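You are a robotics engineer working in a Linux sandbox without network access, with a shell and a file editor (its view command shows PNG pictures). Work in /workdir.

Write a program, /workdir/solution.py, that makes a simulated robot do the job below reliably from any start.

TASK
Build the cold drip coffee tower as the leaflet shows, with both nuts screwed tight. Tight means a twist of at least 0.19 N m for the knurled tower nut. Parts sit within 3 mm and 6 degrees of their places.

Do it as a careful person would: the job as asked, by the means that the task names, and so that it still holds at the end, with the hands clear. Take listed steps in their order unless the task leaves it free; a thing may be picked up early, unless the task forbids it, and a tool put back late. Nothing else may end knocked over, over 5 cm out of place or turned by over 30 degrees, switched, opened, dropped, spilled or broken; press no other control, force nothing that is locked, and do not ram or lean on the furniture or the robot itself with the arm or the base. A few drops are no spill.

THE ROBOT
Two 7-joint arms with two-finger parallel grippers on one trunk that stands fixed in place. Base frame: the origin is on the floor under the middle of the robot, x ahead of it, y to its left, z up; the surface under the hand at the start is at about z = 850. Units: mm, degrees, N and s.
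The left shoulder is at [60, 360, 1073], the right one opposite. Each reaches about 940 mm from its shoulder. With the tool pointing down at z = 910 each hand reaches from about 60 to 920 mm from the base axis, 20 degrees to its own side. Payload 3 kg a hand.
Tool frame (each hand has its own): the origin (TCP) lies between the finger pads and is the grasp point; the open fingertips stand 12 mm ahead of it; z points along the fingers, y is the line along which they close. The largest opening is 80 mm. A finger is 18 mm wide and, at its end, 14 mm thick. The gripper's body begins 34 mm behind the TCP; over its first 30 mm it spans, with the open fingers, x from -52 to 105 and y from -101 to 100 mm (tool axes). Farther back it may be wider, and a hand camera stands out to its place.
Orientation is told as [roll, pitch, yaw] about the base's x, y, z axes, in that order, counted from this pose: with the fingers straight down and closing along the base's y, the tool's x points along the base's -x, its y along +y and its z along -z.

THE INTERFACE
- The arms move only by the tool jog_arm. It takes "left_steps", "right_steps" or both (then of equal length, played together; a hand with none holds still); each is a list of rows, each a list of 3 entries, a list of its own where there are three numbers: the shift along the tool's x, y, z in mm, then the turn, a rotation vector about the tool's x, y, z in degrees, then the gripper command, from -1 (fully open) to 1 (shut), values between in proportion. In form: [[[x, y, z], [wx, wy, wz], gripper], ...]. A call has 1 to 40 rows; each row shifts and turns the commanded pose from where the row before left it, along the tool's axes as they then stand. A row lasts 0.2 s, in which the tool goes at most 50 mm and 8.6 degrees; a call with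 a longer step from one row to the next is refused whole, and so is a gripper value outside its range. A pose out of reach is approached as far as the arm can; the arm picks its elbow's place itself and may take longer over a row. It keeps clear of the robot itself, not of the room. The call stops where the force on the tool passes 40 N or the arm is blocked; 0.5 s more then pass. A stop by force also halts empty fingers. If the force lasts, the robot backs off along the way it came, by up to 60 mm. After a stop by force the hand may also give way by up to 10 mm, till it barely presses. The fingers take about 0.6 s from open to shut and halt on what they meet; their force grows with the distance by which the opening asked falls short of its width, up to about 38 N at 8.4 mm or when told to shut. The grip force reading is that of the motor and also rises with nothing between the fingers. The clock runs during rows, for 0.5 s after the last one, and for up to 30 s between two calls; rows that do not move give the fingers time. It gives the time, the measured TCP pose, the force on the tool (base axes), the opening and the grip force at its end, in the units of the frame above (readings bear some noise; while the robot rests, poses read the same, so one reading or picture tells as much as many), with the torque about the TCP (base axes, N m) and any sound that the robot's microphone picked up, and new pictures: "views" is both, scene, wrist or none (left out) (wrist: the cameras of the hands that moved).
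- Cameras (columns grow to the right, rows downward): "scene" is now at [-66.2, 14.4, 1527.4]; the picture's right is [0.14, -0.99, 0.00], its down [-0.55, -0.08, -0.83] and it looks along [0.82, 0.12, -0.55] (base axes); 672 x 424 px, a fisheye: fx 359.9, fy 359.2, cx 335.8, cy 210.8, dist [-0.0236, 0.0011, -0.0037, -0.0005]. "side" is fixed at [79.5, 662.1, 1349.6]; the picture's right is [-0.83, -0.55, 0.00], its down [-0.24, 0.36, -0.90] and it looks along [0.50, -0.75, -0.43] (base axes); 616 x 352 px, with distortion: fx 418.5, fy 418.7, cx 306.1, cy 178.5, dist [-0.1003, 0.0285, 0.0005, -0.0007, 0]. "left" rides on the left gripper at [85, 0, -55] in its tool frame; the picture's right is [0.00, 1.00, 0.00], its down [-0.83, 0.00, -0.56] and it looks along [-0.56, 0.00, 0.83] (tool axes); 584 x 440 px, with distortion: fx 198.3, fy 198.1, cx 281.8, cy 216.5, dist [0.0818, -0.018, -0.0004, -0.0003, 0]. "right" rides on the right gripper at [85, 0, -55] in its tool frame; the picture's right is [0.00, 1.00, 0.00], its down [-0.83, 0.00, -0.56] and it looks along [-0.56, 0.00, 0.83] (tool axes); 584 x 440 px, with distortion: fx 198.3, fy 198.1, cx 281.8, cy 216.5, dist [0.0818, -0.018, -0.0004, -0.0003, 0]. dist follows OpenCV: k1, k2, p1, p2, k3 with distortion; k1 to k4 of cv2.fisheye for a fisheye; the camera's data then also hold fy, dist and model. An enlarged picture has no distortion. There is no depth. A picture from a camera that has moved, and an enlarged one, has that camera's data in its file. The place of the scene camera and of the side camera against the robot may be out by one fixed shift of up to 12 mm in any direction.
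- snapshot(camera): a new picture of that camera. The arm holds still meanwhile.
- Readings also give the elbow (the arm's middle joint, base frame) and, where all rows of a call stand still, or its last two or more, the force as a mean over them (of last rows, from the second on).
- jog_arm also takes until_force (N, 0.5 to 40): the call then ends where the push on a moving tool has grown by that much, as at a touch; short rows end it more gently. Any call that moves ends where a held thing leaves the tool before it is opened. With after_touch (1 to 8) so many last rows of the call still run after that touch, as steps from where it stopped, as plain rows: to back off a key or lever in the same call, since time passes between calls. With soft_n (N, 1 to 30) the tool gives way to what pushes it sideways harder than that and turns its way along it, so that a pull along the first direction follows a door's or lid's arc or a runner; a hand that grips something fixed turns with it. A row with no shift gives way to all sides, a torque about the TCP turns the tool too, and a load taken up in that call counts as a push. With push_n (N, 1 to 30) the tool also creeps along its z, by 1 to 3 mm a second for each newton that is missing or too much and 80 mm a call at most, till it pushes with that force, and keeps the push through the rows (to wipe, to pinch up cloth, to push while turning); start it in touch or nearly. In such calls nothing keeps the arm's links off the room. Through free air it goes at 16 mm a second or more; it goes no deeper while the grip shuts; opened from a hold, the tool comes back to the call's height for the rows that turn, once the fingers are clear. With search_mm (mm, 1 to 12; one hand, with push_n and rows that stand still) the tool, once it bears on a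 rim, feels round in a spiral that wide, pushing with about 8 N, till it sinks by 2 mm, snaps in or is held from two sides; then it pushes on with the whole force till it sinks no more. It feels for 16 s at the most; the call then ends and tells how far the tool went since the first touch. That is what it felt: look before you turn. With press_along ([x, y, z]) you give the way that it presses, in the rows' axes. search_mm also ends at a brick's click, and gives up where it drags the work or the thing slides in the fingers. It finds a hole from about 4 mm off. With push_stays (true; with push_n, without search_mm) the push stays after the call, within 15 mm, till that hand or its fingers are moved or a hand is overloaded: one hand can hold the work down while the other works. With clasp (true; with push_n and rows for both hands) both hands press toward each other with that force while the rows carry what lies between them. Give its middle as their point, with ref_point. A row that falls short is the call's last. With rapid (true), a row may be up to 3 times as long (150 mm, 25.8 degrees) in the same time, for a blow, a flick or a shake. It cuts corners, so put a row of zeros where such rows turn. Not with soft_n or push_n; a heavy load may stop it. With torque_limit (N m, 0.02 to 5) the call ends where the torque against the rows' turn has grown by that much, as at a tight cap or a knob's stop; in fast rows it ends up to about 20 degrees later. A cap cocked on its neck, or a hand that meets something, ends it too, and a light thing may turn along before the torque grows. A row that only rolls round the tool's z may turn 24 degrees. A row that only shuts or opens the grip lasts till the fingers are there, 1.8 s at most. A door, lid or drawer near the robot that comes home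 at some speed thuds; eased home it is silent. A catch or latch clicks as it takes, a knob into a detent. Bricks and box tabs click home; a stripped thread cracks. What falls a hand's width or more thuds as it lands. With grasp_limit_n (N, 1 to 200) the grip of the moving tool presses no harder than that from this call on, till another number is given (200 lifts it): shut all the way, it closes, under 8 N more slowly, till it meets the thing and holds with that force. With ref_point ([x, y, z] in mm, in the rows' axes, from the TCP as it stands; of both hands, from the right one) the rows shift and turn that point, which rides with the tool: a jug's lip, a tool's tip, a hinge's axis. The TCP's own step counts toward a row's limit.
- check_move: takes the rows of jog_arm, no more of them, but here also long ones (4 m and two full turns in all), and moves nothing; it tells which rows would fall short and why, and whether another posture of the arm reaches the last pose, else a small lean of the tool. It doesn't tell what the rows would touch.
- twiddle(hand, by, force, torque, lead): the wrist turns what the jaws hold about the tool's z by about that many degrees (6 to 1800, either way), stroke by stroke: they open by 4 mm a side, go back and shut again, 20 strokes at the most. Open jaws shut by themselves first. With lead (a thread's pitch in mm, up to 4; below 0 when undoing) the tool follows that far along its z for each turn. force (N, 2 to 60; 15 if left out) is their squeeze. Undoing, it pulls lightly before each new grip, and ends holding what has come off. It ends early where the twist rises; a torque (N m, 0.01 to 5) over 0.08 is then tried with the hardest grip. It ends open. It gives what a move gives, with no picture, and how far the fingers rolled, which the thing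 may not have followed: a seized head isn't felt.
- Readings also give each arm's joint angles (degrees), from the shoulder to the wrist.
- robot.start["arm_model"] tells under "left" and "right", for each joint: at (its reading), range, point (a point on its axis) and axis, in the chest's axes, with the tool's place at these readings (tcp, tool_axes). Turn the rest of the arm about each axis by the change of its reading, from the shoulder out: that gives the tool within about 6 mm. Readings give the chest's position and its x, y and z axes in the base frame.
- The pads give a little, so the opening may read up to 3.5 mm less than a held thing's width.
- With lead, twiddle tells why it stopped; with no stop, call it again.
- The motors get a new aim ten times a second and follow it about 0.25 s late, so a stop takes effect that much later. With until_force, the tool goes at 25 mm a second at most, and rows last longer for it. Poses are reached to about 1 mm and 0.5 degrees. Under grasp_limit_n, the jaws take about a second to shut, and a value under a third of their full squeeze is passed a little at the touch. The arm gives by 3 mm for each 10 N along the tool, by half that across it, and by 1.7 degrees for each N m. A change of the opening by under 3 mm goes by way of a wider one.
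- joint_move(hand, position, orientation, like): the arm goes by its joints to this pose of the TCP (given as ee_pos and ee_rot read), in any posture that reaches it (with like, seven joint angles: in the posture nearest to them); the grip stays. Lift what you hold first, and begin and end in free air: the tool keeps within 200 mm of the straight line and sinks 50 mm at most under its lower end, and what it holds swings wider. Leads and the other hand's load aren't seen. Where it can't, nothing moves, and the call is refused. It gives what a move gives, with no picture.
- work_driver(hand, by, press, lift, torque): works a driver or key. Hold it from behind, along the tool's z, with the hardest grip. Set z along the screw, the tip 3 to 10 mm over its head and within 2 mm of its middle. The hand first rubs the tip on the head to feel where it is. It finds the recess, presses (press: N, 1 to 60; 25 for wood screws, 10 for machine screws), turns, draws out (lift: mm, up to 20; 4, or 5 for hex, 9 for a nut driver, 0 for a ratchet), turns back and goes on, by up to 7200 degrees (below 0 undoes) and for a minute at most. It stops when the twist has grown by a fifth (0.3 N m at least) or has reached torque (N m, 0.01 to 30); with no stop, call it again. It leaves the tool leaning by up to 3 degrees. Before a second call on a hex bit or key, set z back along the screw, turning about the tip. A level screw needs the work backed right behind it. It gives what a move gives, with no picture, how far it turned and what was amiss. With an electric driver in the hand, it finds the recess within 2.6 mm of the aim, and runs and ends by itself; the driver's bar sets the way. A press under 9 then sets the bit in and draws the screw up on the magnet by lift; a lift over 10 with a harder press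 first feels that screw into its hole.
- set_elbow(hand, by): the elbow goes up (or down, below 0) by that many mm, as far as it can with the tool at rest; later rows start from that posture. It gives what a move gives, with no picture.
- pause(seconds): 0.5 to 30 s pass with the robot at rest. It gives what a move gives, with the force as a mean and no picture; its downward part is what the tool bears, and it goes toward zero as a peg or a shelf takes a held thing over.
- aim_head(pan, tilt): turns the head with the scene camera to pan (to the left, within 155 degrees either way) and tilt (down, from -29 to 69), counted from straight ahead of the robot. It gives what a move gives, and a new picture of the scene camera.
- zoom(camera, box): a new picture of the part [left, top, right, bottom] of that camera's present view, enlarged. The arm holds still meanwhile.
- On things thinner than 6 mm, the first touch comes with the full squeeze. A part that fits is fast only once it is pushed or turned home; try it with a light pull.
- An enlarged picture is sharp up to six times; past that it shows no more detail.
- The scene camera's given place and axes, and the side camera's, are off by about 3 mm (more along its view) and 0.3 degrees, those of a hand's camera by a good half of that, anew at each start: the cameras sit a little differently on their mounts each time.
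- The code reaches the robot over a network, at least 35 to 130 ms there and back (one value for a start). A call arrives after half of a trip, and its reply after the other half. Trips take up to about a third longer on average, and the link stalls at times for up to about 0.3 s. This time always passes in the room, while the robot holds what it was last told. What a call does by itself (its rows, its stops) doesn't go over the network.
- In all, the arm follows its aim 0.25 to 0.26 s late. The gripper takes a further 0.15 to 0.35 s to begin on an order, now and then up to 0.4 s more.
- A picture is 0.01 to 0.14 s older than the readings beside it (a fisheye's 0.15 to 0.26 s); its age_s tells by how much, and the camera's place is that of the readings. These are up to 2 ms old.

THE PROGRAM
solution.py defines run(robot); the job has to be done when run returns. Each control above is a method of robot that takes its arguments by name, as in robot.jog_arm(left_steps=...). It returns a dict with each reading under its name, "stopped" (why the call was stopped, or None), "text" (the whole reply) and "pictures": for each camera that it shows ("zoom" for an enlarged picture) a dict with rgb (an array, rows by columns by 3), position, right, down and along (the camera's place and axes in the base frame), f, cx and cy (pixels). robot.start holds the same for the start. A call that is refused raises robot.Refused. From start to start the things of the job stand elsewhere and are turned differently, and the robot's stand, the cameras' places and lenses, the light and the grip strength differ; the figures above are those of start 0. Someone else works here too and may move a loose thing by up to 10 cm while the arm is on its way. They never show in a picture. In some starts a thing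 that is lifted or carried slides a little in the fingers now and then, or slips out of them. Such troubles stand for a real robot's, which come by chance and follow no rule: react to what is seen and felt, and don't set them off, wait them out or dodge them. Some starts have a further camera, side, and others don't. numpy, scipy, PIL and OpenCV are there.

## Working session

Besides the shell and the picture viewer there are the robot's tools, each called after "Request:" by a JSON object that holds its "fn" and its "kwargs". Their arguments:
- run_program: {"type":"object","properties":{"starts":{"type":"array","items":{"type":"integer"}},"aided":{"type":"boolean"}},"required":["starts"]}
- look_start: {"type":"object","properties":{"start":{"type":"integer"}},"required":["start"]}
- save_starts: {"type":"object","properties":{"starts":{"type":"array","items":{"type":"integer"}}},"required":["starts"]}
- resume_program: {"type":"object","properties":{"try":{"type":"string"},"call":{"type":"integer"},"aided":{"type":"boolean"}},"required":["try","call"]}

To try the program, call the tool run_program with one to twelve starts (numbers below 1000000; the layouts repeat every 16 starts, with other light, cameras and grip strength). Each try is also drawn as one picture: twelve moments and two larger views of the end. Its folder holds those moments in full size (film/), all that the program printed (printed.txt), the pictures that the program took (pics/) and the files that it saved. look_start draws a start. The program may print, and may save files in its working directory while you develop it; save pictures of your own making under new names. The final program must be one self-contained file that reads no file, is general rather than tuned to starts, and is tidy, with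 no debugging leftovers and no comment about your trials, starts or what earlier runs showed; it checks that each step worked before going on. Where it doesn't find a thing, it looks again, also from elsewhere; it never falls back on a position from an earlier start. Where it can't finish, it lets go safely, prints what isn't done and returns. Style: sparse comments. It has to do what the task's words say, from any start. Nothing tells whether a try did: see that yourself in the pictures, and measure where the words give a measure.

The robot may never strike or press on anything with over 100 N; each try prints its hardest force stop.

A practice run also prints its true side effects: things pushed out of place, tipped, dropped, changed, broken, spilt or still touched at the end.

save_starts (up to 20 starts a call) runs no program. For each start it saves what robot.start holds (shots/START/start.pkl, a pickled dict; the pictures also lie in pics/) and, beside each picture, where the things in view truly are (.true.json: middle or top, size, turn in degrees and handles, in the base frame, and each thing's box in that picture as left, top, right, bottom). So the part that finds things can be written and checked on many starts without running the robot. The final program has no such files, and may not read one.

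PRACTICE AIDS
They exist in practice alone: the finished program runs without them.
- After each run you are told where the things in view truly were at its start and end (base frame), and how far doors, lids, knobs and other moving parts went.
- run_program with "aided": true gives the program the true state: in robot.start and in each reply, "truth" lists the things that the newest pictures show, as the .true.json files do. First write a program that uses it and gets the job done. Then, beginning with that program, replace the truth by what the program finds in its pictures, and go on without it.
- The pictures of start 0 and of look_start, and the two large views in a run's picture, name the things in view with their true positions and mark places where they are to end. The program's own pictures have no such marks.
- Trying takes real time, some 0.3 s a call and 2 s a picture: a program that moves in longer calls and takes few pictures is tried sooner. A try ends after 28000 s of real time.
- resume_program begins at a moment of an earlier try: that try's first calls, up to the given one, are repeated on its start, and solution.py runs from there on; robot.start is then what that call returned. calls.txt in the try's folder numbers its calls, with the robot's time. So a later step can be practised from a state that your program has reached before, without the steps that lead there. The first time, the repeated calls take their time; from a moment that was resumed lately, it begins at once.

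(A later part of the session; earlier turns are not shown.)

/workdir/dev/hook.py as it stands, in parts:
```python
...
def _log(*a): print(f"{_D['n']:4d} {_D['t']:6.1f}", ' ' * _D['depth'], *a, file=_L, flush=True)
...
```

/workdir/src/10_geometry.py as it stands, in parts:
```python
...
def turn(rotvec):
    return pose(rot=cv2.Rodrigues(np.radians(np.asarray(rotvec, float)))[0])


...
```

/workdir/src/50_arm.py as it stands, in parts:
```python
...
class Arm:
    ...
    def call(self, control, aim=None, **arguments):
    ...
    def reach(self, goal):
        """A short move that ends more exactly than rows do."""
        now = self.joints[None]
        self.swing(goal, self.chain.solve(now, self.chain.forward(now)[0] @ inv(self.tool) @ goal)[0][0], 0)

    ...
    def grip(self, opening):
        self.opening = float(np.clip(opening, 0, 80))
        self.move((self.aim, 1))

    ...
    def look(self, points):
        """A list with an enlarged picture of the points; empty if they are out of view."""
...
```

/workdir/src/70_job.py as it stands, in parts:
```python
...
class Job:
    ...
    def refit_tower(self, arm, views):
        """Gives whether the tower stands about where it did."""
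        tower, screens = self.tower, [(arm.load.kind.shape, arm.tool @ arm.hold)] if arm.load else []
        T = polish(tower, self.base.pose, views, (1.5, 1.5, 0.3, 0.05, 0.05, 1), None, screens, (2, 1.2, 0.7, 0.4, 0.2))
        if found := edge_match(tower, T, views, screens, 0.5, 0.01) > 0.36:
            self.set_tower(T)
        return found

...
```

Request:
{"fn": "run_program", "kwargs": {"starts": [5,7,8,9,10,11], "aided": true}}

```text
start 5: the program ran to its end; ended at 1171 s after 694 calls; force stops 0; side effects: none; picture: runs/020_start5/film.png
truly, at the start (base frame, mm): tower base middle [494.0, -106.0, 979.0], turned -89.0 degrees; glass carafe middle [705.0, -363.0, 886.0], turned 102.0 degrees; carafe funnel middle [637.0, -61.0, 858.0], turned 5.0 degrees; brass column middle [589.0, 191.0, 908.0], turned -90.0 degrees; brass column middle [589.0, 141.0, 908.0], turned -90.0 degrees; brass column middle [589.0, 91.0, 908.0], turned -90.0 degrees; brass column middle [589.0, 41.0, 908.0], turned -90.0 degrees; dark shelf middle [509.0, 116.0, 873.0], turned -90.0 degrees; pale shelf middle [419.0, 116.0, 873.0], turned -90.0 degrees; grounds glass middle [502.0, -363.0, 894.0], turned -90.0 degrees; filter disc middle [690.0, -224.0, 874.0], turned -174.0 degrees; drip spreader middle [306.0, -160.0, 858.0], turned 31.0 degrees; drip valve middle [326.0, -281.0, 872.0], turned 140.0 degrees; tank bung middle [386.0, -125.0, 856.0], turned -172.0 degrees; water tank middle [550.0, -478.0, 896.0], turned 67.0 degrees; tank lid middle [363.0, -438.0, 871.0], turned 42.0 degrees
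truly, at the end (base frame, mm): tower base middle [494.0, -106.0, 979.0], turned -89.0 degrees; glass carafe middle [494.0, -107.0, 910.0], turned 164.0 degrees; carafe funnel middle [495.0, -106.0, 947.0], turned 66.0 degrees; brass column middle [494.0, -44.0, 1034.0], turned -124.0 degrees; brass column middle [495.0, -168.0, 1034.0], turned -119.0 degrees; brass column middle [494.0, -44.0, 924.0], turned -50.0 degrees; brass column middle [495.0, -168.0, 924.0], turned -90.0 degrees; dark shelf middle [494.0, -106.0, 979.0], turned -89.0 degrees; pale shelf middle [495.0, -106.0, 1089.0], turned -89.0 degrees; grounds glass middle [495.0, -106.0, 1010.0], turned -14.0 degrees; filter disc middle [494.0, -106.0, 1012.0], turned -142.0 degrees; drip spreader middle [495.0, -107.0, 1047.0], turned 91.0 degrees; drip valve middle [487.0, -106.0, 1094.0], turned -89.0 degrees; tank bung middle [495.0, -106.0, 1110.0], turned -158.0 degrees; water tank middle [495.0, -105.0, 1150.0], turned 113.0 degrees; tank lid middle [495.0, -105.0, 1202.0], turned 73.0 degrees
built 17 calls 694 t 1171 pics 209 cpu 87 real 1774 mem ['501', '214']

start 7: the program ran to its end; ended at 1722 s after 797 calls; force stops 0; side effects: none; picture: runs/020_start7/film.png
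truly, at the start (base frame, mm): tower base middle [612.0, 26.0, 979.0], turned -86.0 degrees; glass carafe middle [868.0, -90.0, 886.0], turned 142.0 degrees; carafe funnel middle [616.0, -154.0, 866.0], turned 61.0 degrees; brass column middle [695.0, 340.0, 908.0], turned -90.0 degrees; brass column middle [695.0, 290.0, 908.0], turned -90.0 degrees; brass column middle [695.0, 240.0, 908.0], turned -90.0 degrees; brass column middle [695.0, 190.0, 908.0], turned -90.0 degrees; dark shelf middle [615.0, 265.0, 873.0], turned -90.0 degrees; pale shelf middle [525.0, 265.0, 873.0], turned -90.0 degrees; grounds glass middle [499.0, 41.0, 886.0], turned 139.0 degrees; filter disc middle [419.0, -13.0, 874.0], turned -147.0 degrees; drip spreader middle [483.0, -195.0, 866.0], turned -135.0 degrees; drip valve middle [527.0, -286.0, 882.0], turned 150.0 degrees; tank bung middle [806.0, 178.0, 856.0], turned -140.0 degrees; water tank middle [705.0, -288.0, 904.0], turned -36.0 degrees; tank lid middle [764.0, -9.0, 863.0], turned -140.0 degrees
truly, at the end (base frame, mm): tower base middle [610.0, 24.0, 979.0], turned -100.0 degrees; glass carafe middle [610.0, 24.0, 910.0], turned 117.0 degrees; carafe funnel middle [610.0, 23.0, 947.0], turned 37.0 degrees; brass column middle [622.0, 85.0, 1034.0], turned -130.0 degrees; brass column middle [600.0, -37.0, 1034.0], turned -130.0 degrees; brass column middle [600.0, -37.0, 924.0], turned -40.0 degrees; brass column middle [622.0, 85.0, 924.0], turned -113.0 degrees; dark shelf middle [611.0, 25.0, 979.0], turned -100.0 degrees; pale shelf middle [611.0, 24.0, 1089.0], turned -100.0 degrees; grounds glass middle [611.0, 24.0, 1010.0], turned 130.0 degrees; filter disc middle [611.0, 23.0, 1012.0], turned -140.0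 degrees; drip spreader middle [611.0, 23.0, 1047.0], turned -142.0 degrees; drip valve middle [604.0, 25.0, 1094.0], turned -100.0 degrees; tank bung middle [612.0, 23.0, 1110.0], turned -136.0 degrees; water tank middle [612.0, 23.0, 1150.0], turned -16.0 degrees; tank lid middle [611.0, 22.0, 1202.0], turned -150.0 degrees
the nut does not come tight; trying again
the nut slipped out of the fingers; trying again
the nut does not go onto its seat; trying again
built 17 calls 797 t 1722 pics 230 cpu 91 real 2913 mem ['493', '234']

start 8: the program ran to its end; ended at 1523 s after 1042 calls; force stops 0; side effects: none; picture: runs/020_start8/film.png
truly, at the start (base frame, mm): tower base middle [617.0, 31.0, 979.0], turned -92.0 degrees; glass carafe middle [855.0, -240.0, 886.0], turned -149.0 degrees; carafe funnel middle [716.0, -120.0, 866.0], turned -79.0 degrees; brass column middle [745.0, 340.0, 908.0], turned -90.0 degrees; brass column middle [745.0, 290.0, 908.0], turned -90.0 degrees; brass column middle [745.0, 240.0, 908.0], turned -90.0 degrees; brass column middle [745.0, 190.0, 908.0], turned -90.0 degrees; dark shelf middle [665.0, 265.0, 873.0], turned -90.0 degrees; pale shelf middle [575.0, 265.0, 873.0], turned -90.0 degrees; grounds glass middle [884.0, -151.0, 886.0], turned 117.0 degrees; filter disc middle [765.0, 28.0, 874.0], turned 88.0 degrees; drip spreader middle [596.0, -294.0, 866.0], turned 82.0 degrees; drip valve middle [459.0, -168.0, 868.0], turned -20.0 degrees; tank bung middle [500.0, 453.0, 856.0], turned -144.0 degrees; water tank middle [731.0, -297.0, 904.0], turned 26.0 degrees; tank lid middle [506.0, -19.0, 863.0], turned -67.0 degrees
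truly, at the end (base frame, mm): tower base middle [617.0, 31.0, 979.0], turned -94.0 degrees; glass carafe middle [618.0, 31.0, 910.0], turned -152.0 degrees; carafe funnel middle [619.0, 31.0, 947.0], turned -20.0 degrees; brass column middle [621.0, 92.0, 924.0], turned 149.0 degrees; brass column middle [613.0, -31.0, 1034.0], turned -124.0 degrees; brass column middle [613.0, -31.0, 924.0], turned 26.0 degrees; brass column middle [621.0, 92.0, 1034.0], turned -93.0 degrees; dark shelf middle [617.0, 30.0, 979.0], turned -93.0 degrees; pale shelf middle [618.0, 31.0, 1089.0], turned -94.0 degrees; grounds glass middle [617.0, 30.0, 1010.0], turned 98.0 degrees; filter disc middle [618.0, 30.0, 1012.0], turned 70.0 degrees; drip spreader middle [618.0, 29.0, 1047.0], turned 123.0 degrees; drip valve middle [610.0, 30.0, 1094.0], turned -93.0 degrees; tank bung middle [617.0, 30.0, 1110.0], turned 165.0 degrees; water tank middle [617.0, 30.0, 1150.0], turned 52.0 degrees; tank lid middle [617.0, 30.0, 1202.0], turned -70.0 degrees
the column does not go onto its seat; trying again
built 17 calls 1042 t 1523 pics 273 cpu 121 real 2351 mem ['515', '190']

start 9: the program ran to its end; ended at 1207 s after 705 calls; force stops 0; side effects: none; picture: runs/020_start9/film.png
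truly, at the start (base frame, mm): tower base middle [619.0, -17.0, 979.0], turned -95.0 degrees; glass carafe middle [809.0, -16.0, 886.0], turned 44.0 degrees; carafe funnel middle [556.0, -178.0, 866.0], turned 139.0 degrees; brass column middle [745.0, 290.0, 908.0], turned -90.0 degrees; brass column middle [745.0, 240.0, 908.0], turned -90.0 degrees; brass column middle [745.0, 190.0, 908.0], turned -90.0 degrees; brass column middle [745.0, 140.0, 908.0], turned -90.0 degrees; dark shelf middle [665.0, 215.0, 873.0], turned -90.0 degrees; pale shelf middle [575.0, 215.0, 873.0], turned -90.0 degrees; grounds glass middle [919.0, -221.0, 886.0], turned -5.0 degrees; filter disc middle [507.0, -4.0, 874.0], turned 87.0 degrees; drip spreader middle [556.0, -350.0, 866.0], turned 103.0 degrees; drip valve middle [680.0, -352.0, 868.0], turned -127.0 degrees; tank bung middle [749.0, 68.0, 856.0], turned -124.0 degrees; water tank middle [860.0, -135.0, 896.0], turned 94.0 degrees; tank lid middle [733.0, -188.0, 871.0], turned 151.0 degrees
truly, at the end (base frame, mm): tower base middle [618.0, -16.0, 979.0], turned -95.0 degrees; glass carafe middle [618.0, -16.0, 910.0], turned -37.0 degrees; carafe funnel middle [618.0, -17.0, 947.0], turned 148.0 degrees; brass column middle [624.0, 46.0, 924.0], turned -155.0 degrees; brass column middle [612.0, -78.0, 1034.0], turned -135.0 degrees; brass column middle [612.0, -78.0, 924.0], turned -36.0 degrees; brass column middle [624.0, 45.0, 1034.0], turned -101.0 degrees; dark shelf middle [618.0, -16.0, 979.0], turned -95.0 degrees; pale shelf middle [618.0, -16.0, 1089.0], turned -95.0 degrees; grounds glass middle [619.0, -16.0, 1010.0], turned -56.0 degrees; filter disc middle [619.0, -15.0, 1012.0], turned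 67.0 degrees; drip spreader middle [619.0, -16.0, 1047.0], turned 9.0 degrees; drip valve middle [610.0, -15.0, 1094.0], turned -95.0 degrees; tank bung middle [618.0, -15.0, 1110.0], turned -144.0 degrees; water tank middle [618.0, -15.0, 1150.0], turned 104.0 degrees; tank lid middle [618.0, -16.0, 1202.0], turned 147.0 degrees
the column slipped out of the fingers; trying again
built 17 calls 705 t 1207 pics 210 cpu 99 real 1976 mem ['487', '233']

start 10: the program ran to its end; ended at 1204 s after 708 calls; force stops 0; side effects: none; picture: runs/020_start10/film.png
truly, at the start (base frame, mm): tower base middle [643.0, 27.0, 979.0], turned -98.0 degrees; glass carafe middle [789.0, 63.0, 886.0], turned -114.0 degrees; carafe funnel middle [797.0, -27.0, 858.0], turned -95.0 degrees; brass column middle [745.0, 340.0, 908.0], turned -90.0 degrees; brass column middle [745.0, 290.0, 908.0], turned -90.0 degrees; brass column middle [745.0, 240.0, 908.0], turned -90.0 degrees; brass column middle [745.0, 190.0, 908.0], turned -90.0 degrees; dark shelf middle [665.0, 265.0, 873.0], turned -90.0 degrees; pale shelf middle [575.0, 265.0, 873.0], turned -90.0 degrees; grounds glass middle [910.0, -122.0, 886.0], turned -176.0 degrees; filter disc middle [517.0, -286.0, 882.0], turned 150.0 degrees; drip spreader middle [510.0, 57.0, 858.0], turned -127.0 degrees; drip valve middle [516.0, -27.0, 865.0], turned -123.0 degrees; tank bung middle [453.0, 279.0, 856.0], turned 175.0 degrees; water tank middle [710.0, -288.0, 904.0], turned -73.0 degrees; tank lid middle [651.0, -158.0, 871.0], turned -151.0 degrees
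truly, at the end (base frame, mm): tower base middle [643.0, 28.0, 979.0], turned -100.0 degrees; glass carafe middle [643.0, 27.0, 910.0], turned -34.0 degrees; carafe funnel middle [643.0, 28.0, 947.0], turned 180.0 degrees; brass column middle [653.0, 89.0, 924.0], turned -144.0 degrees; brass column middle [633.0, -33.0, 1034.0], turned -115.0 degrees; brass column middle [632.0, -33.0, 924.0], turned 22.0 degrees; brass column middle [654.0, 89.0, 1034.0], turned -108.0 degrees; dark shelf middle [644.0, 28.0, 979.0], turned -100.0 degrees; pale shelf middle [643.0, 28.0, 1089.0], turned -100.0 degrees; grounds glass middle [645.0, 28.0, 1010.0], turned 144.0 degrees; filter disc middle [645.0, 28.0, 1012.0], turned 170.0 degrees; drip spreader middle [644.0, 28.0, 1047.0], turned -128.0 degrees; drip valve middle [636.0, 29.0, 1094.0], turned -100.0 degrees; tank bung middle [644.0, 27.0, 1110.0], turned -167.0 degrees; water tank middle [644.0, 27.0, 1150.0], turned -54.0 degrees; tank lid middle [644.0, 27.0, 1202.0], turned -135.0 degrees
the column slipped out of the fingers; trying again
built 17 calls 707 t 1204 pics 207 cpu 92 real 1889 mem ['497', '235']

start 11: the program ran to its end; ended at 1235 s after 790 calls; force stops 0; side effects: none; picture: runs/020_start11/film.png
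truly, at the start (base frame, mm): tower base middle [653.0, 26.0, 979.0], turned -4.0 degrees; glass carafe middle [510.0, -96.0, 894.0], turned -80.0 degrees; carafe funnel middle [450.0, 26.0, 858.0], turned -150.0 degrees; brass column middle [693.0, 332.0, 908.0], turned -90.0 degrees; brass column middle [693.0, 282.0, 908.0], turned -90.0 degrees; brass column middle [693.0, 232.0, 908.0], turned -90.0 degrees; brass column middle [694.0, 182.0, 908.0], turned -90.0 degrees; dark shelf middle [613.0, 256.0, 873.0], turned -90.0 degrees; pale shelf middle [523.0, 256.0, 873.0], turned -90.0 degrees; grounds glass middle [681.0, -209.0, 894.0], turned -89.0 degrees; filter disc middle [841.0, -75.0, 874.0], turned 142.0 degrees; drip spreader middle [790.0, -318.0, 858.0], turned 104.0 degrees; drip valve middle [449.0, -178.0, 882.0], turned -58.0 degrees; tank bung middle [445.0, 301.0, 864.0], turned -178.0 degrees; water tank middle [833.0, -205.0, 896.0], turned -27.0 degrees; tank lid middle [586.0, -299.0, 871.0], turned 123.0 degrees
truly, at the end (base frame, mm): tower base middle [653.0, 28.0, 979.0], turned -5.0 degrees; glass carafe middle [654.0, 28.0, 910.0], turned 81.0 degrees; carafe funnel middle [653.0, 28.0, 947.0], turned -140.0 degrees; brass column middle [715.0, 22.0, 924.0], turned -153.0 degrees; brass column middle [591.0, 32.0, 924.0], turned -74.0 degrees; brass column middle [715.0, 23.0, 1034.0], turned -79.0 degrees; brass column middle [591.0, 33.0, 1034.0], turned -109.0 degrees; dark shelf middle [653.0, 28.0, 979.0], turned 175.0 degrees; pale shelf middle [653.0, 28.0, 1089.0], turned 175.0 degrees; grounds glass middle [652.0, 28.0, 1010.0], turned -79.0 degrees; filter disc middle [652.0, 27.0, 1012.0], turned 137.0 degrees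; drip spreader middle [653.0, 27.0, 1047.0], turned 115.0 degrees; drip valve middle [652.0, 20.0, 1094.0], turned -6.0 degrees; tank bung middle [653.0, 28.0, 1110.0], turned 27.0 degrees; water tank middle [654.0, 28.0, 1150.0], turned -2.0 degrees; tank lid middle [654.0, 29.0, 1202.0], turned -77.0 degrees
the bung does not go onto its seat; trying again
built 17 calls 790 t 1235 pics 215 cpu 78 real 2034 mem ['501', '233']
```

```bash
cd /workdir; grep -n -E "> fit_in|> screw|!|TEXT|twidd" runs/020_start7/log.txt | cut -c1-260 | sed -n 8,70p
```

```text
557: 334  441.6  > fit_in E104 ('step', 7, 'spreader')
615: 362  475.0  > fit_in E118 ('step', 8, 'column')
681: 398  513.0  > fit_in E132 ('step', 9, 'column')
746: 433  550.1  > fit_in E146 ('step', 10, 'pale shelf')
805: 462  584.0  > fit_in E160 ('step', 11, 'nut')
852: 486  615.4   > screw E171 ('step', 11, 'nut') ('part', 6, 'nut')
860: 492  686.2    . twidd l 0 {'by': 1800} [615.6, -36.4, 1113.8] [0.1, 0.4, 133.0] F [-0.3, 0.2, -0.5] T [-0.03, 0.02, -0.02] w 40.3  
861: 492  686.2    TEXT [('stopped', None), ('t', 686.2), ('fingers rolled', 1040.0), ('strokes', 7)] t: 686.2 | left_ee_pos: [615.6, -36.4, 1113.8] | left_ee_rot: [0.1, 0.4, 133.0] | left_ft_force: [-0.3, 0.2, -0.5] | left_mean force: [-0.07, -0.05, -0.16] | 
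866: 495  752.3    . twidd l 0 {'by': 1800} [615.7, -36.3, 1112.0] [-0.4, 0.0, 122.7] F [0.4, -0.1, 0.3] T [-0.02, 0.02, -0.02] w 39.4  
867: 495  752.3    TEXT [('stopped', None), ('t', 752.3), ('fingers rolled', 910.0), ('strokes', 6)] t: 752.3 | left_ee_pos: [615.7, -36.3, 1112.0] | left_ee_rot: [-0.4, 0.0, 122.7] | left_ft_force: [0.4, -0.1, 0.3] | left_mean force: [-0.09, 0.22, -0.27] | le
872: 498  804.3    . twidd l 0 {'by': 1800} [614.6, -37.0, 1110.8] [0.0, 0.0, -126.3] F [-0.5, -0.2, -0.4] T [0.01, 0.02, -0.01] w 40.2 it turns too hard, or the strokes slip, at about 0.23 N m 
873: 498  804.3    TEXT [('stopped', 'it turns too hard, or the strokes slip, at about 0.23 N m'), ('t', 804.3), ('fingers rolled', 389.0), ('strokes', 5)] t: 804.3 | left_ee_pos: [614.6, -37.0, 1110.8] | left_ee_rot: [0.0, 0.0, -126.3] | left_ft_force: [-0.5,
878: 501  848.0    . twidd l 0 {'by': 1800} [612.4, -37.1, 1110.6] [0.0, 0.1, -129.0] F [1.3, -0.5, 0.1] T [0.0, -0.03, 0.01] w 40.2 it turns too hard, or the strokes slip, at about 0.22 N m 
879: 501  848.0    TEXT [('stopped', 'it turns too hard, or the strokes slip, at about 0.22 N m'), ('t', 848.0), ('fingers rolled', 330.0), ('strokes', 5)] t: 848.0 | left_ee_pos: [612.4, -37.1, 1110.6] | left_ee_rot: [0.0, 0.1, -129.0] | left_ft_force: [1.3, 
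884: 504  891.5    . twidd l 0 {'by': 1800} [610.7, -37.4, 1110.9] [0.0, 0.3, -95.5] F [0.2, 0.2, 0.2] T [-0.01, 0.01, -0.01] w 40.2 it turns too hard, or the strokes slip, at about 0.23 N m 
885: 504  891.5    TEXT [('stopped', 'it turns too hard, or the strokes slip, at about 0.23 N m'), ('t', 891.5), ('fingers rolled', 294.0), ('strokes', 5)] t: 891.5 | left_ee_pos: [610.7, -37.4, 1110.9] | left_ee_rot: [0.0, 0.3, -95.5] | left_ft_force: [0.2, 0
890: 507  923.9    . twidd l 0 {'by': 1800} [610.4, -38.3, 1110.6] [0.0, -0.1, -129.3] F [-0.1, 0.6, 0.6] T [0.0, -0.01, 0.02] w 40.1 it turns too hard, or the strokes slip, at about 0.25 N m 
891: 507  923.9    TEXT [('stopped', 'it turns too hard, or the strokes slip, at about 0.25 N m'), ('t', 923.9), ('fingers rolled', 180.0), ('strokes', 4)] t: 923.9 | left_ee_pos: [610.4, -38.3, 1110.6] | left_ee_rot: [0.0, -0.1, -129.3] | left_ft_force: [-0.1
896: 510  988.3    . twidd l 0 {'by': 1800} [608.8, -41.5, 1111.4] [0.0, 0.3, 120.2] F [0.0, -0.4, -0.3] T [0.02, 0.0, -0.02] w 39.4  
897: 510  988.3    TEXT [('stopped', None), ('t', 988.3), ('fingers rolled', 830.0), ('strokes', 6)] t: 988.3 | left_ee_pos: [608.8, -41.5, 1111.4] | left_ee_rot: [0.0, 0.3, 120.2] | left_ft_force: [0.0, -0.4, -0.3] | left_mean force: [-0.52, -0.6, -0.07] | le
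902: 513 1050.2    . twidd l 0 {'by': 1800} [604.0, -41.7, 1111.2] [-0.3, 1.0, 120.2] F [-0.4, -0.1, -0.4] T [-0.01, 0.0, 0.01] w 39.4  
903: 513 1050.2    TEXT [('stopped', None), ('t', 1050.2), ('fingers rolled', 720.0), ('strokes', 5)] t: 1050.2 | left_ee_pos: [604.0, -41.7, 1111.2] | left_ee_rot: [-0.3, 1.0, 120.2] | left_ft_force: [-0.4, -0.1, -0.4] | left_mean force: [0.0, 0.03, -0.17] | 
905: 514 1051.9    ! screw Trouble('the nut does not come tight')
907: 515 1053.3   ! fit_in Trouble('the nut does not come tight')
910: 515 1053.3  > fit_in E181 ('step', 11, 'nut')
930: 524 1071.2   ! fit_in Trouble('the nut slipped out of the fingers')
949: 534 1085.1  > fit_in E190 ('step', 11, 'nut')
1053: 600 1154.3    ! insert Trouble('the nut does not go onto its seat')
1055: 601 1155.8   ! fit_in Trouble('the nut does not go onto its seat')
1058: 601 1155.8  > fit_in E210 ('step', 12, 'nut')
1110: 636 1189.2   > screw E219 ('step', 12, 'nut') ('part', 15, 'nut')
1119: 643 1261.5    . twidd l 0 {'by': 1800} [613.3, 82.9, 1114.6] [-0.2, 0.0, 149.0] F [0.5, 1.2, 0.0] T [0.03, 0.01, -0.03] w 40.0  
1120: 643 1261.5    TEXT [('stopped', None), ('t', 1261.5), ('fingers rolled', 1000.0), ('strokes', 7)] t: 1261.5 | left_ee_pos: [613.3, 82.9, 1114.6] | left_ee_rot: [-0.2, 0.0, 149.0] | left_ft_force: [0.5, 1.2, 0.0] | left_mean force: [-0.23, 0.06, -0.19] | 
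1125: 646 1327.4    . twidd l 0 {'by': 1800} [613.9, 82.5, 1111.8] [0.2, 0.4, 138.7] F [-0.3, 0.5, 0.2] T [-0.02, 0.01, 0.02] w 39.1  
1126: 646 1327.4    TEXT [('stopped', None), ('t', 1327.4), ('fingers rolled', 910.0), ('strokes', 6)] t: 1327.4 | left_ee_pos: [613.9, 82.5, 1111.8] | left_ee_rot: [0.2, 0.4, 138.7] | left_ft_force: [-0.3, 0.5, 0.2] | left_mean force: [-0.07, -0.04, 0.08] | l
1131: 649 1366.6    . twidd l 0 {'by': 1800} [613.9, 82.6, 1110.6] [0.0, 0.2, -151.7] F [-0.2, -0.5, 0.8] T [0.03, -0.01, 0.02] w 39.1 it turns too hard, or the strokes slip, at about 0.24 N m 
1132: 649 1366.6    TEXT [('stopped', 'it turns too hard, or the strokes slip, at about 0.24 N m'), ('t', 1366.6), ('fingers rolled', 272.0), ('strokes', 4)] t: 1366.6 | left_ee_pos: [613.9, 82.6, 1110.6] | left_ee_rot: [0.0, 0.2, -151.7] | left_ft_force: [-0.
1137: 652 1430.6    . twidd l 0 {'by': 1800} [616.3, 82.9, 1110.7] [0.0, -0.2, 138.7] F [-0.6, -0.2, 0.7] T [0.0, -0.02, 0.0] w 40.4  
1138: 652 1430.6    TEXT [('stopped', None), ('t', 1430.6), ('fingers rolled', 790.0), ('strokes', 5)] t: 1430.6 | left_ee_pos: [616.3, 82.9, 1110.7] | left_ee_rot: [0.0, -0.2, 138.7] | left_ft_force: [-0.6, -0.2, 0.7] | left_mean force: [0.05, -0.11, -0.08] |
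1143: 655 1503.2    . twidd l 0 {'by': 1800} [618.2, 85.2, 1111.1] [0.0, 0.1, 138.0] F [0.3, 0.0, 0.5] T [0.01, -0.02, -0.02] w 39.7  
1144: 655 1503.2    TEXT [('stopped', None), ('t', 1503.2), ('fingers rolled', 900.0), ('strokes', 6)] t: 1503.2 | left_ee_pos: [618.2, 85.2, 1111.1] | left_ee_rot: [0.0, 0.1, 138.0] | left_ft_force: [0.3, 0.0, 0.5] | left_mean force: [0.3, 0.54, -0.2] | left_
1149: 658 1543.4    . twidd l 0 {'by': 1800} [621.3, 85.7, 1110.6] [0.0, 0.3, -97.3] F [-0.4, -0.4, 0.2] T [0.01, -0.03, 0.01] w 40.0 the twist at the wrist rose to the torque asked for 
1150: 658 1543.4    TEXT [('stopped', 'the twist at the wrist rose to the torque asked for'), ('t', 1543.4), ('fingers rolled', 210.0), ('strokes', 4)] t: 1543.4 | left_ee_pos: [621.3, 85.7, 1110.6] | left_ee_rot: [0.0, 0.3, -97.3] | left_ft_force: [-0.4, -0.4
1163: 662 1546.8  > fit_in E229 ('step', 13, 'valve')
1225: 694 1583.8  > fit_in E243 ('step', 14, 'bung')
1286: 725 1624.2  > fit_in E257 ('step', 15, 'tank')
1314: 737 1644.8  > fit_in E264 ('step', 15, 'tank')
1373: 766 1677.5  > fit_in E278 ('step', 16, 'lid')
```

```bash
cd /workdir; dev/lg 020_start7 484 514 | grep -v TEXT | cut -c1-200; dev/lg 020_start7 640 662 | grep refit_tower; for s in 5 8 9 10 11; do echo == $s; grep -A4 "twidd" runs/020_start$s/log.txt | grep -E "TEXT|< refit_tower" | sed -E 's/t: [0-9].*//; s/ +/ /g' | cut -c1-150; done
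```

```text
 484 612.3 . joint l 0 [616.4 -35.1 1123.0] [0.2 -15.2 -86.3] F [-1.2 -0.6 3.9] T [-0.02 0.04 -0.02] w 25.2 
 484 612.3 < insert 
 485 614.0 . jog_a l 1 [616.5 -35.1 1123.0] [0.2 -15.1 -86.3] F [0.5 0.6 -0.4] T [-0.02 0.0 0.03] w 35.3 
 486 615.4 . jog_a l 4 [616.4 -34.6 1152.8] [0.1 -15.1 -86.3] F [-0.1 0.6 0.1] T [0.01 0.0 -0.02] w 35.3 
 486 615.4 > screw E171 ('step' 11 'nut') ('part' 6 'nut')
 487 616.8 . joint l 0 [616.7 -36.9 1149.6] [0.2 -0.1 -86.4] F [0.9 -0.3 0.9] T [0.03 0.0 0.01] w 35.3 
 488 617.8 . jog_a l 1 [616.6 -36.5 1149.5] [0.2 0.0 -86.4] F [-0.9 -1.1 0.2] T [-0.02 -0.02 0.01] w 40.6 
 489 617.8 < refit_tower True d[-0.39 -0.1 -0.16] r[-0. 0.02 0.04] [612.7 26. 849.2] lean 0.1 yaw -86.3
 490 618.9 . joint l 0 [616.7 -36.5 1134.0] [0.2 0.0 -86.4] F [-0.8 0.1 -0.1] T [0.01 0.0 -0.01] w 40.6 
 491 619.8 . joint l 0 [616.8 -36.7 1117.4] [0.2 0.0 -86.4] F [-0.2 -1.1 1.4] T [0.03 0.01 -0.01] w 40.6 
 492 686.2 . twidd l 0 {'by': 1800} [615.6 -36.4 1113.8] [0.1 0.4 133.0] F [-0.3 0.2 -0.5] T [-0.03 0.02 -0.02] w 40.3 
 493 686.2 < refit_tower True d[-0.28 -0.46 -0.02] r[-0.03 -0.01 -0.44] [612.5 25.5 849.1] lean 0.1 yaw -86.7
 494 687.4 . joint l 0 [615.6 -36.4 1113.8] [0.1 0.4 133.0] F [0.8 0.5 -0.7] T [-0.01 0.01 -0.02] w 40.3 
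 495 752.3 . twidd l 0 {'by': 1800} [615.7 -36.3 1112.0] [-0.4 0.0 122.7] F [0.4 -0.1 0.3] T [-0.02 0.02 -0.02] w 39.4 
 496 752.3 < refit_tower True d[-0.03 0.68 0.25] r[-0.05 0. -0.2] [612.4 26.2 849.4] lean 0.1 yaw -86.9
 497 753.4 . joint l 0 [615.9 -35.6 1111.2] [-0.4 0.0 122.8] F [0.6 -0.5 0.5] T [0.01 0.02 -0.01] w 39.4 
 498 804.3 . twidd l 0 {'by': 1800} [614.6 -37.0 1110.8] [0.0 0.0 -126.3] F [-0.5 -0.2 -0.4] T [0.01 0.02 -0.01] w 40.2 it turns too hard or the strokes slip at about 0.23 N m
 499 804.3 < refit_tower True d[0.01 -1.1 0.13] r[-0.01 -0.03 -0.65] [612.4 25.1 849.5] lean 0.1 yaw -87.5
 500 805.4 . joint l 0 [614.6 -37.0 1110.8] [0.0 0.0 -126.3] F [0.1 -0.4 0.2] T [0.05 0.02 0.01] w 40.2 
 501 848.0 . twidd l 0 {'by': 1800} [612.4 -37.1 1110.6] [0.0 0.1 -129.0] F [1.3 -0.5 0.1] T [0.0 -0.03 0.01] w 40.2 it turns too hard or the strokes slip at about 0.22 N m 
 502 848.0 < refit_tower True d[-1.1 -1.1 -0.07] r[-0.03 0.01 -1.52] [611.3 24. 849.4] lean 0.1 yaw -89.1
 503 849.0 . joint l 0 [612.0 -38.3 1110.6] [0.0 0.1 -129.1] F [-0.1 -0.6 0.0] T [0.01 0.02 0.01] w 40.2 
 504 891.5 . twidd l 0 {'by': 1800} [610.7 -37.4 1110.9] [0.0 0.3 -95.5] F [0.2 0.2 0.2] T [-0.01 0.01 -0.01] w 40.2 it turns too hard or the strokes slip at about 0.23 N m 
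 505 891.5 < refit_tower True d[0.2 -0.62 -0.35] r[0. 0.01 -1.07] [611.5 23.4 849.1] lean 0.1 yaw -90.1
 506 892.6 . joint l 0 [611.5 -38.5 1109.8] [0.0 0.3 -95.5] F [0.2 -0.5 0.7] T [0.03 0.01 0.01] w 40.2 
 507 923.9 . twidd l 0 {'by': 1800} [610.4 -38.3 1110.6] [0.0 -0.1 -129.3] F [-0.1 0.6 0.6] T [0.0 -0.01 0.02] w 40.1 it turns too hard or the strokes slip at about 0.25 N m 
 508 923.9 < refit_tower True d[-0.39 -0.58 0.12] r[-0.03 -0.01 -0.65] [611.2 22.8 849.2] lean 0.1 yaw -90.8
 509 925.0 . joint l 0 [610.0 -39.3 1110.6] [0.0 -0.1 -129.3] F [0.6 -0.3 -0.2] T [-0.02 0.0 -0.04] w 40.1 
 510 988.3 . twidd l 0 {'by': 1800} [608.8 -41.5 1111.4] [0.0 0.3 120.2] F [0.0 -0.4 -0.3] T [0.02 0.0 -0.02] w 39.4 
 511 988.3 < refit_tower True d[-1.35 -0.77 -0.01] r[-0.04 0.03 -2.34] [609.8 22. 849.2] lean 0.1 yaw -93.1
 512 989.4 . joint l 0 [606.3 -39.9 1110.0] [0.0 0.3 120.2] F [0.7 -0.5 0.3] T [0.01 0.0 0.01] w 39.4 
 513 1050.2 . twidd l 0 {'by': 1800} [604.0 -41.7 1111.2] [-0.3 1.0 120.2] F [-0.4 -0.1 -0.4] T [-0.01 0.0 0.01] w 39.4 
 514 1051.9 . jog_a l 5 [604.7 -40.9 1150.5] [-0.3 1.1 120.2] F [0.0 0.2 0.8] T [-0.01 -0.01 0.02] w 39.4 
 514 1051.9 ! screw Trouble('the nut does not come tight')
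 640 1193.3 < refit_tower True d[-0.04 0.01 -0.16] r[-0.01 -0.01 0.12] [608.6 20.6 849.4] lean 0.1 yaw -95.5
 644 1261.5 < refit_tower True d[-0.85 0.23 -0.04] r[-0.05 -0. 0.21] [607.8 20.9 849.4] lean 0.1 yaw -95.2
 647 1327.4 < refit_tower True d[-0.03 -0.32 0.] r[-0.06 0.01 -0.12] [607.8 20.6 849.4] lean 0.0 yaw -95.4
 650 1366.6 < refit_tower True d[0.32 -0.11 0.11] r[-0.02 -0.01 -0.09] [608.1 20.4 849.5] lean 0.0 yaw -95.5
 653 1430.6 < refit_tower True d[-0.32 1.27 -0.02] r[-0.05 0.01 -1.06] [607.8 21.7 849.5] lean 0.1 yaw -96.5
 656 1503.2 < refit_tower True d[1.85 1.51 -0.18] r[-0.05 -0.01 -2.58] [609.6 23.2 849.3] lean 0.1 yaw -99.1
 662 1546.8 < refit_tower True d[0.81 -0.37 -0.07] r[0.04 0.06 -1.18] [610.4 22.9 849.2] lean 0.1 yaw -100.3
== 5
 513 692.8 TEXT [('stopped', None), ('t', 692.8), ('fingers rolled', 1070.0), ('strokes', 7)] 
 514 692.8 < refit_tower 0.1s True d[-0.54 -0.62 -0.07] r[0. 0.01 0.12] [ 494. -106.5 849.2] lean 0.0 yaw -89.0
 516 757.0 TEXT [('stopped', None), ('t', 757.0), ('fingers rolled', 900.0), ('strokes', 6)] 
 517 757.0 < refit_tower 0.1s True d[-0.07 -0.08 -0.15] r[ 0. 0.01 -0.06] [ 494. -106.6 849. ] lean 0.0 yaw -89.1
 519 793.7 TEXT [('stopped', 'the twist at the wrist rose to the torque asked for'), ('t', 793.7), ('fingers rolled', 184.0), ('strokes', 4)] 
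 553 896.1 TEXT [('stopped', None), ('t', 896.1), ('fingers rolled', 1040.0), ('strokes', 7)] 
 554 896.1 < refit_tower 0.1s True d[0.32 0.47 0.2 ] r[ 0.02 -0.07 -0.13] [ 494.3 -106.3 849. ] lean 0.0 yaw -89.1
 556 960.0 TEXT [('stopped', None), ('t', 960.0), ('fingers rolled', 900.0), ('strokes', 6)] 
 557 960.0 < refit_tower 0.1s True d[-0.03 0.47 0.02] r[ 0.02 -0.05 -0.04] [ 494.3 -105.9 849. ] lean 0.1 yaw -89.1
 559 1007.1 TEXT [('stopped', 'the twist at the wrist rose to the torque asked for'), ('t', 1007.1), ('fingers rolled', 286.0), ('strokes', 5)] 
== 8
 757 898.9 TEXT [('stopped', None), ('t', 898.9), ('fingers rolled', 1040.0), ('strokes', 7)] 
 758 898.9 < refit_tower 0.1s True d[0.25 0.13 0.18] r[-0.04 0.01 -0.3 ] [618.3 31.4 849.5] lean 0.1 yaw -92.3
 760 963.4 TEXT [('stopped', None), ('t', 963.4), ('fingers rolled', 900.0), ('strokes', 6)] 
 761 963.4 < refit_tower 0.1s True d[ 0.04 -0.25 0.07] r[-0.03 0.01 -0.27] [618.4 31.1 849.6] lean 0.1 yaw -92.6
 763 1013.7 TEXT [('stopped', 'the twist at the wrist rose to the torque asked for'), ('t', 1013.7), ('fingers rolled', 452.0), ('strokes', 5)] 
 798 1115.9 TEXT [('stopped', None), ('t', 1115.9), ('fingers rolled', 980.0), ('strokes', 6)] 
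 799 1115.9 < refit_tower 0.1s True d[-0.14 0.36 -0.05] r[ 0.01 0.02 -0.26] [617.1 29.9 849. ] lean 0.1 yaw -93.3
 801 1180.6 TEXT [('stopped', None), ('t', 1180.6), ('fingers rolled', 900.0), ('strokes', 6)] 
 802 1180.6 < refit_tower 0.1s True d[-0.17 0.39 -0.04] r[0.02 0.01 0.02] [616.9 30.3 849. ] lean 0.1 yaw -93.3
 804 1218.5 TEXT [('stopped', 'the twist at the wrist rose to the torque asked for'), ('t', 1218.5), ('fingers rolled', 287.0), ('strokes', 4)] 
== 9
 524 741.5 TEXT [('stopped', None), ('t', 741.5), ('fingers rolled', 1040.0), ('strokes', 7)] 
 525 741.5 < refit_tower 0.1s True d[ 0.28 -0.48 0.06] r[-0.04 0.01 -0.23] [619.6 -17.2 849.2] lean 0.1 yaw -95.3
 527 807.5 TEXT [('stopped', None), ('t', 807.5), ('fingers rolled', 900.0), ('strokes', 6)] 
 528 807.5 < refit_tower 0.1s True d[-0.11 -0.04 0.11] r[-0.04 0.01 -0.23] [619.4 -17.3 849.3] lean 0.2 yaw -95.5
 530 844.7 TEXT [('stopped', 'the twist at the wrist rose to the torque asked for'), ('t', 844.7), ('fingers rolled', 220.0), ('strokes', 4)] 
 567 949.2 TEXT [('stopped', None), ('t', 949.2), ('fingers rolled', 1010.0), ('strokes', 7)] 
 568 949.2 < refit_tower 0.1s True d[-0.2 0.41 0.27] r[-0.03 -0.01 0.07] [618.7 -17.4 849.2] lean 0.1 yaw -95.3
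 570 1014.2 TEXT [('stopped', None), ('t', 1014.2), ('fingers rolled', 900.0), ('strokes', 6)] 
 571 1014.2 < refit_tower 0.1s True d[-0.82 0.62 0.18] r[-0.02 -0.02 0.2 ] [617.9 -16.8 849.4] lean 0.2 yaw -95.1
 573 1052.4 TEXT [('stopped', 'the twist at the wrist rose to the torque asked for'), ('t', 1052.4), ('fingers rolled', 261.0), ('strokes', 4)] 
== 10
 522 705.8 TEXT [('stopped', None), ('t', 705.8), ('fingers rolled', 1130.0), ('strokes', 7)] 
 523 705.8 < refit_tower 0.1s True d[ 0.36 -0.51 -0.03] r[-0.03 -0. -0.11] [643.8 27. 849.3] lean 0.1 yaw -98.3
 525 770.4 TEXT [('stopped', None), ('t', 770.4), ('fingers rolled', 900.0), ('strokes', 6)] 
 526 770.4 < refit_tower 0.1s True d[-0.1 0.18 0.18] r[-0.03 -0.01 -0.01] [643.7 27.2 849.5] lean 0.1 yaw -98.3
 528 807.2 TEXT [('stopped', 'the twist at the wrist rose to the torque asked for'), ('t', 807.2), ('fingers rolled', 184.0), ('strokes', 4)] 
 561 907.5 TEXT [('stopped', None), ('t', 907.5), ('fingers rolled', 1020.0), ('strokes', 7)] 
 562 907.5 < refit_tower 0.1s True d[-0.06 0.02 -0.08] r[ 0.02 -0. -0.13] [642.9 26.7 849.3] lean 0.1 yaw -98.7
 564 971.6 TEXT [('stopped', None), ('t', 971.6), ('fingers rolled', 900.0), ('strokes', 6)] 
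 565 971.6 < refit_tower 0.1s True d[0.31 0.44 0.01] r[ 0.01 -0.02 -0.15] [643.2 27.1 849.3] lean 0.1 yaw -98.9
 567 1022.9 TEXT [('stopped', 'it turns too hard, or the strokes slip, at about 0.24 N m'), ('t', 1022.9), ('fingers rolled', 389.0), ('strokes', 5)] 
 568 1022.9 < refit_tower 0.1s True d[-0.17 0.73 0.04] r[ 0.02 0. -0.73] [643. 27.9 849.4] lean 0.1 yaw -99.6
 570 1052.2 TEXT [('stopped', 'the twist at the wrist rose to the torque asked for'), ('t', 1052.2), ('fingers rolled', 134.0), ('strokes', 4)] 
== 11
 497 663.4 TEXT [('stopped', None), ('t', 663.4), ('fingers rolled', 980.0), ('strokes', 6)] 
 498 663.4 < refit_tower 0.1s True d[0.88 1.09 0.14] r[-0.05 -0. 0.2 ] [653.3 27.3 849.3] lean 0.1 yaw -4.0
 500 727.2 TEXT [('stopped', None), ('t', 727.2), ('fingers rolled', 910.0), ('strokes', 6)] 
 501 727.2 < refit_tower 0.1s True d[-0.32 -0.17 -0.01] r[-0.05 0.01 -0.1 ] [653. 27.2 849.3] lean 0.1 yaw -4.1
 503 765.5 TEXT [('stopped', 'the twist at the wrist rose to the torque asked for'), ('t', 765.5), ('fingers rolled', 321.0), ('strokes', 4)] 
 537 869.9 TEXT [('stopped', None), ('t', 869.9), ('fingers rolled', 980.0), ('strokes', 6)] 
 538 869.9 < refit_tower 0.1s True d[ 0.57 0.54 -0.09] r[-0.06 0.02 -0.29] [653.8 27.3 849.1] lean 0.2 yaw -4.5
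 540 934.0 TEXT [('stopped', None), ('t', 934.0), ('fingers rolled', 900.0), ('strokes', 6)] 
 541 934.0 < refit_tower 0.1s True d[-0.2 -0.04 -0.03] r[-0.04 0.02 0.07] [653.6 27.3 849.1] lean 0.2 yaw -4.4
 543 993.9 TEXT [('stopped', 'the twist at the wrist rose to the torque asked for'), ('t', 993.9), ('fingers rolled', 466.0), ('strokes', 6)] 
```

```bash
cd /workdir; cat src/30_shapes.py | sed -n 95,204p; for s in runs/019_start* runs/020_start*; do echo -n "$s "; ls $s | tr '\n' ' '; echo; done | tail -2; head -5 runs/020_start7/calls.txt
```

```text
    def placed(self, T):
        return [(s, T @ own) for s, own in self.solids]

    def hides(self, points, eye):
        """Which of the points (own frame) it hides from the eye."""
        hidden = np.zeros(len(points), bool)
        for solid, T in self.solids:
            if solid.tone != 'glass':
                start, ray = apply(inv(T), points), unit(eye - points) @ T[:3, :3] + 1e-9
                a, b = (solid.bounds[:, None] - start) / ray
                enter, leave = np.maximum(np.minimum(a, b).max(1), 0.6), np.maximum(a, b).min(1)
                cut = (enter < leave) & ~hidden
                steps = np.linspace(enter[cut], leave[cut], 24, axis=1)[..., None]
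                hidden[cut] = solid.inside(start[cut, None] + steps * ray[cut, None]).any(1)
        return hidden

    def edges(self, eye, step):
        """Points on the edges and outlines that the eye (own frame) sees, and their directions."""
        found = [(T, *s.edges(apply(inv(T), eye), step)) for s, T in self.solids]
        points = np.vstack([apply(T, p) for T, p, _ in found])
        tangents = np.vstack([t @ T[:3, :3].T for T, _, t in found])
        shown = ~self.hides(points, eye)
        return points[shown], tangents[shown]


def arc(x, radius, first=0, last=345):
    a = np.radians(np.linspace(first, last, 1 + int((last - first) / 10)))
    return np.column_stack([x + radius * np.cos(a), radius * np.sin(a)])


def shelf(tone, hole):
    half = np.vstack([arc(ROD_X, 14, -90, 90), arc(0, 30, 27.8, 152.2)])
    return Shape(Plate(tone, (0, 10), np.vstack([half, -half]), arc(0, hole), arc(ROD_X, 4.8), arc(-ROD_X, 4.8)))


ROD_X, ROD_TOP, DECK = 62, 258, 24
TRAY, PEG_TOP = 8, 30
ROD = Turned('steel', (0, DECK), (4, DECK), (4, ROD_TOP - 2.4), (2.9, ROD_TOP), (0, ROD_TOP))
BASE = Shape(Plate('black', (4.2, DECK - 0.5), np.array([(1, 1), (-1, 1), (-1, -1), (1, -1)]) * (84.85, 49.85)),
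             Turned('brass', (30, DECK), (34, DECK), (34, 31), (31, 31), (30, 30)),
             (ROD, shift(ROD_X)), (ROD, shift(-ROD_X)))
NAME_PLATE = np.array([(x, -50, z) for x in range(-27, 28, 3) for z in (10, 14, 18)], float)
CARAFE = Shape(Turned('glass', (0, 0), (29, 0), (29, 72), (26, 72), (26, 4), (0, 4)))
FUNNEL = Shape(Turned('black', (5.3, 0), (25, 0), (25, 6), (29.4, 6), (29.4, 16), (5.3, 2)))
COLUMN = Shape(Turned('brass', (5.7, 0), (7.3, 0), (7.3, 100), (5.7, 100), (4.5, 98.8), (4.5, 1.2)))
DARK_SHELF, PALE_SHELF = shelf('walnut', 16), shelf('beech', 7.5)
SHELF_RESTS = np.array([(x * side, y, 0) for x in range(36, 45, 2) for y in range(-25, 26, 2) for side in (1, -1)])
GLASS = Shape(Turned('glass', (3.5, 0), (15, 0), (15, 10), (25, 10), (25, 72), (22, 72), (22, 14), (3.5, 14)))
FILTER = Shape(Turned('cream', (0, 0), (21, 0), (21, 4), (0, 4)),
               Turned('steel', (0, 4), (2.5, 4), (2.5, 38.5), (6, 38.5), (6, 48), (5, 49), (0, 49)))
SPREADER = Shape(Turned('steel', (0, 0), (21, 0), (21, 6), (26.3, 6), (26.3, 16), (25.3, 16), (19.5, 6), (19.5, 1.2),
                        (0, 1.2)))
NUT = Shape(Turned('brass', (4.5, 0), (12.7, 0), (12.9, 16.4), (11, 18.6), (0, 18.6), (0, 16), (4.5, 16)))
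VALVE_BODY = Shape(Turned('brass', (0, 0), (2, 0), (6.6, 8), (6.6, 24.5), (20, 24.5), (20, 33.5), (19, 34.5), (8, 34.5),
                          (8, 47), (7, 48), (0, 48)))
KNOB = Shape(Turned('black', (0, 0), (4.6, 0), (4.6, 9), (0, 9)))
KNOB_PLACE = shift(0, -26, 29.5) @ turn(90 * X)
VALVE = Shape(*VALVE_BODY.solids, *KNOB.placed(KNOB_PLACE))
BUNG = Shape(Turned('red', (8.3, 0.3), (13.9, 0.3), (13.9, 10.9), (12.8, 12), (9.3, 12), (8.3, 11)))
TANK = Shape(Turned('glass', (14.5, 0), (19, 0), (19, 12), (29, 12), (29, 38), (29, 58), (29, 78), (29, 92), (26, 92),
                    (26, 16), (14.5, 16)))
LID = Shape(Turned('walnut', (0, 0), (25.3, 0), (25.3, 7), (29.5, 7), (29.5, 11), (27.5, 13), (0, 13)),
            Turned('brass', (0, 13), (7.7, 13), (7.7, 25.3), (6, 27), (0, 27)))
HOLDER = Shape(Turned('shade', (0, 0), (12.7, 0), (12.7, 25), (7.7, 25), (0, 25)))


@dataclass(eq=False)
class Kind:
    name: str
    shape: Shape
    usual: float  # the merit of a clear sighting
    grips: tuple  # width and height of the places to hold it, the best first
    leans: tuple = ()  # how it can lie when it has fallen over
    period: int = 0  # the turn after which it looks the same; 0 if it is round
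    reversible: bool = False


KINDS = {kind.name: kind for kind in (
    Kind('base', BASE, 0.54, (), period=180),
    Kind('holder', HOLDER, 0.5, ()),
    Kind('carafe', CARAFE, 0.38, ((58, 61), (58, 66), (58, 38)), (90, 180)),
    Kind('funnel', FUNNEL, 0.54, ((58.8, 16.2), (58.8, 19), (58.8, 11), (58.8, 4)), (18, 180)),
    Kind('column', COLUMN, 0.53, ((14.6, 89), (14.6, 95), (14.6, 72)), (90,), reversible=True),
    Kind('dark shelf', DARK_SHELF, 0.5, ((60, 7), (60, 11), (60, 13)), period=180, reversible=True),
    Kind('pale shelf', PALE_SHELF, 0.6, ((60, 7), (60, 11), (60, 13)), period=180, reversible=True),
    Kind('grounds glass', GLASS, 0.31, ((50, 61), (50, 66), (50, 38)), (90, 180)),
    Kind('filter', FILTER, 0.5, ((12, 48), (12, 44)), (109,)),
    Kind('spreader', SPREADER, 0.5, ((52.6, 16.2), (52.6, 19), (52.6, 11), (52.6, 4)), (18, 180)),
    Kind('nut', NUT, 0.56, ((25.4, 13), (25.4, 16), (25.4, 19), (25.4, 9), (25.4, 4)), (24, 90, 180)),
    Kind('valve', VALVE, 0.47, ((16, 45), (16, 48), (16, 50), (40, 32), (13.2, 13)), (28, 53, 131, 180), period=360),
    Kind('bung', BUNG, 0.62, ((27.6, 11), (27.6, 13.5), (27.6, 16), (27.6, 6)), (24, 90), reversible=True),
    Kind('tank', TANK, 0.27, ((58, 81), (58, 86), (58, 50)), (90, 180)),
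    Kind('lid', LID, 0.5, ((15.4, 24), (15.4, 27.5), (59, 10)), (18, 147, 180)))}


@dataclass(eq=False)
class Part:
    kind: Kind
    pose: np.ndarray
    seat: np.ndarray = None  # its pose on the tower's base, once it is built in

    @property
    def middle(self):
        return apply(self.pose, self.kind.shape.middle)

    @property
    def skin(self):
        return apply(self.pose, self.kind.shape.skin)


runs/020_start8 calls.txt episodes.pkl film film.png log.txt pics printed.txt solution.py start.pkl views0000.pkl views0120.pkl views0240.pkl 
runs/020_start9 calls.txt episodes.pkl film film.png log.txt pics printed.txt solution.py start.pkl views0000.pkl views0120.pkl 
1 1.6 s jog_arm
2 3.7 s jog_arm
3 6.2 s joint_move
4 8.2 s joint_move
5 8.3 s zoom
```

```bash
cd /workdir; grep -n "> refit_tower" runs/020_start7/log.txt | awk '$2>=495 && $2<=502'; cat > /tmp/x.py <<'EOF'
arm = j.arms[0]
arm.aim = arm.tool
def tw(n=3, arm=arm):
    rs = [arm.call('pause', arm.aim, seconds=.5) for _ in range(n)]
    return np.mean([r['left_ft_torque'] for r in rs], 0).round(3), np.mean([r['left_mean force'] for r in rs], 0).round(1), rs[-1]['left_grasp_force'], rs[-1]['left_width']
r = arm.call('pause', arm.aim, seconds=2); _log('XX', r['text'].replace('\n', ' | '))
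_log('XX joints', arm.joints)
T0 = arm.tool
arm.grip(0); _log('XX grip', *tw())
for a in [2, 4, 6, 8, 10, 13, 16, 20, 24, 28, 34, 40]:
    arm.reach(T0 @ turn(a * Z)); t1 = arm.twist; _log('XX', a, t1, *tw())
arm.grip(40); j.refit_tower(arm, arm.look(j.base.skin))
T0 = arm.tool
arm.grip(0); _log('XX grip', *tw())
for a in [1, 2, 3, 4, 6, 8, 10, 13, 16, 20, 25, 30, 36, 44]:
    arm.reach(T0 @ turn(-a * Z)); t1 = arm.twist; _log('XX', -a, t1, *tw())
for a in [36, 30, 25, 20, 16, 13, 10, 8, 6, 4, 2, 0, -3, -6, -10, -15, -20]:
    arm.reach(T0 @ turn(-a * Z)); t1 = arm.twist; _log('XX', -a, t1, *tw())
arm.grip(40); j.refit_tower(arm, arm.look(j.base.skin))
EOF

```

```text
869: 496  752.3    > refit_tower E174 left [151]
875: 499  804.3    > refit_tower E175 left [152]
881: 502  848.0    > refit_tower E176 left [153]
```

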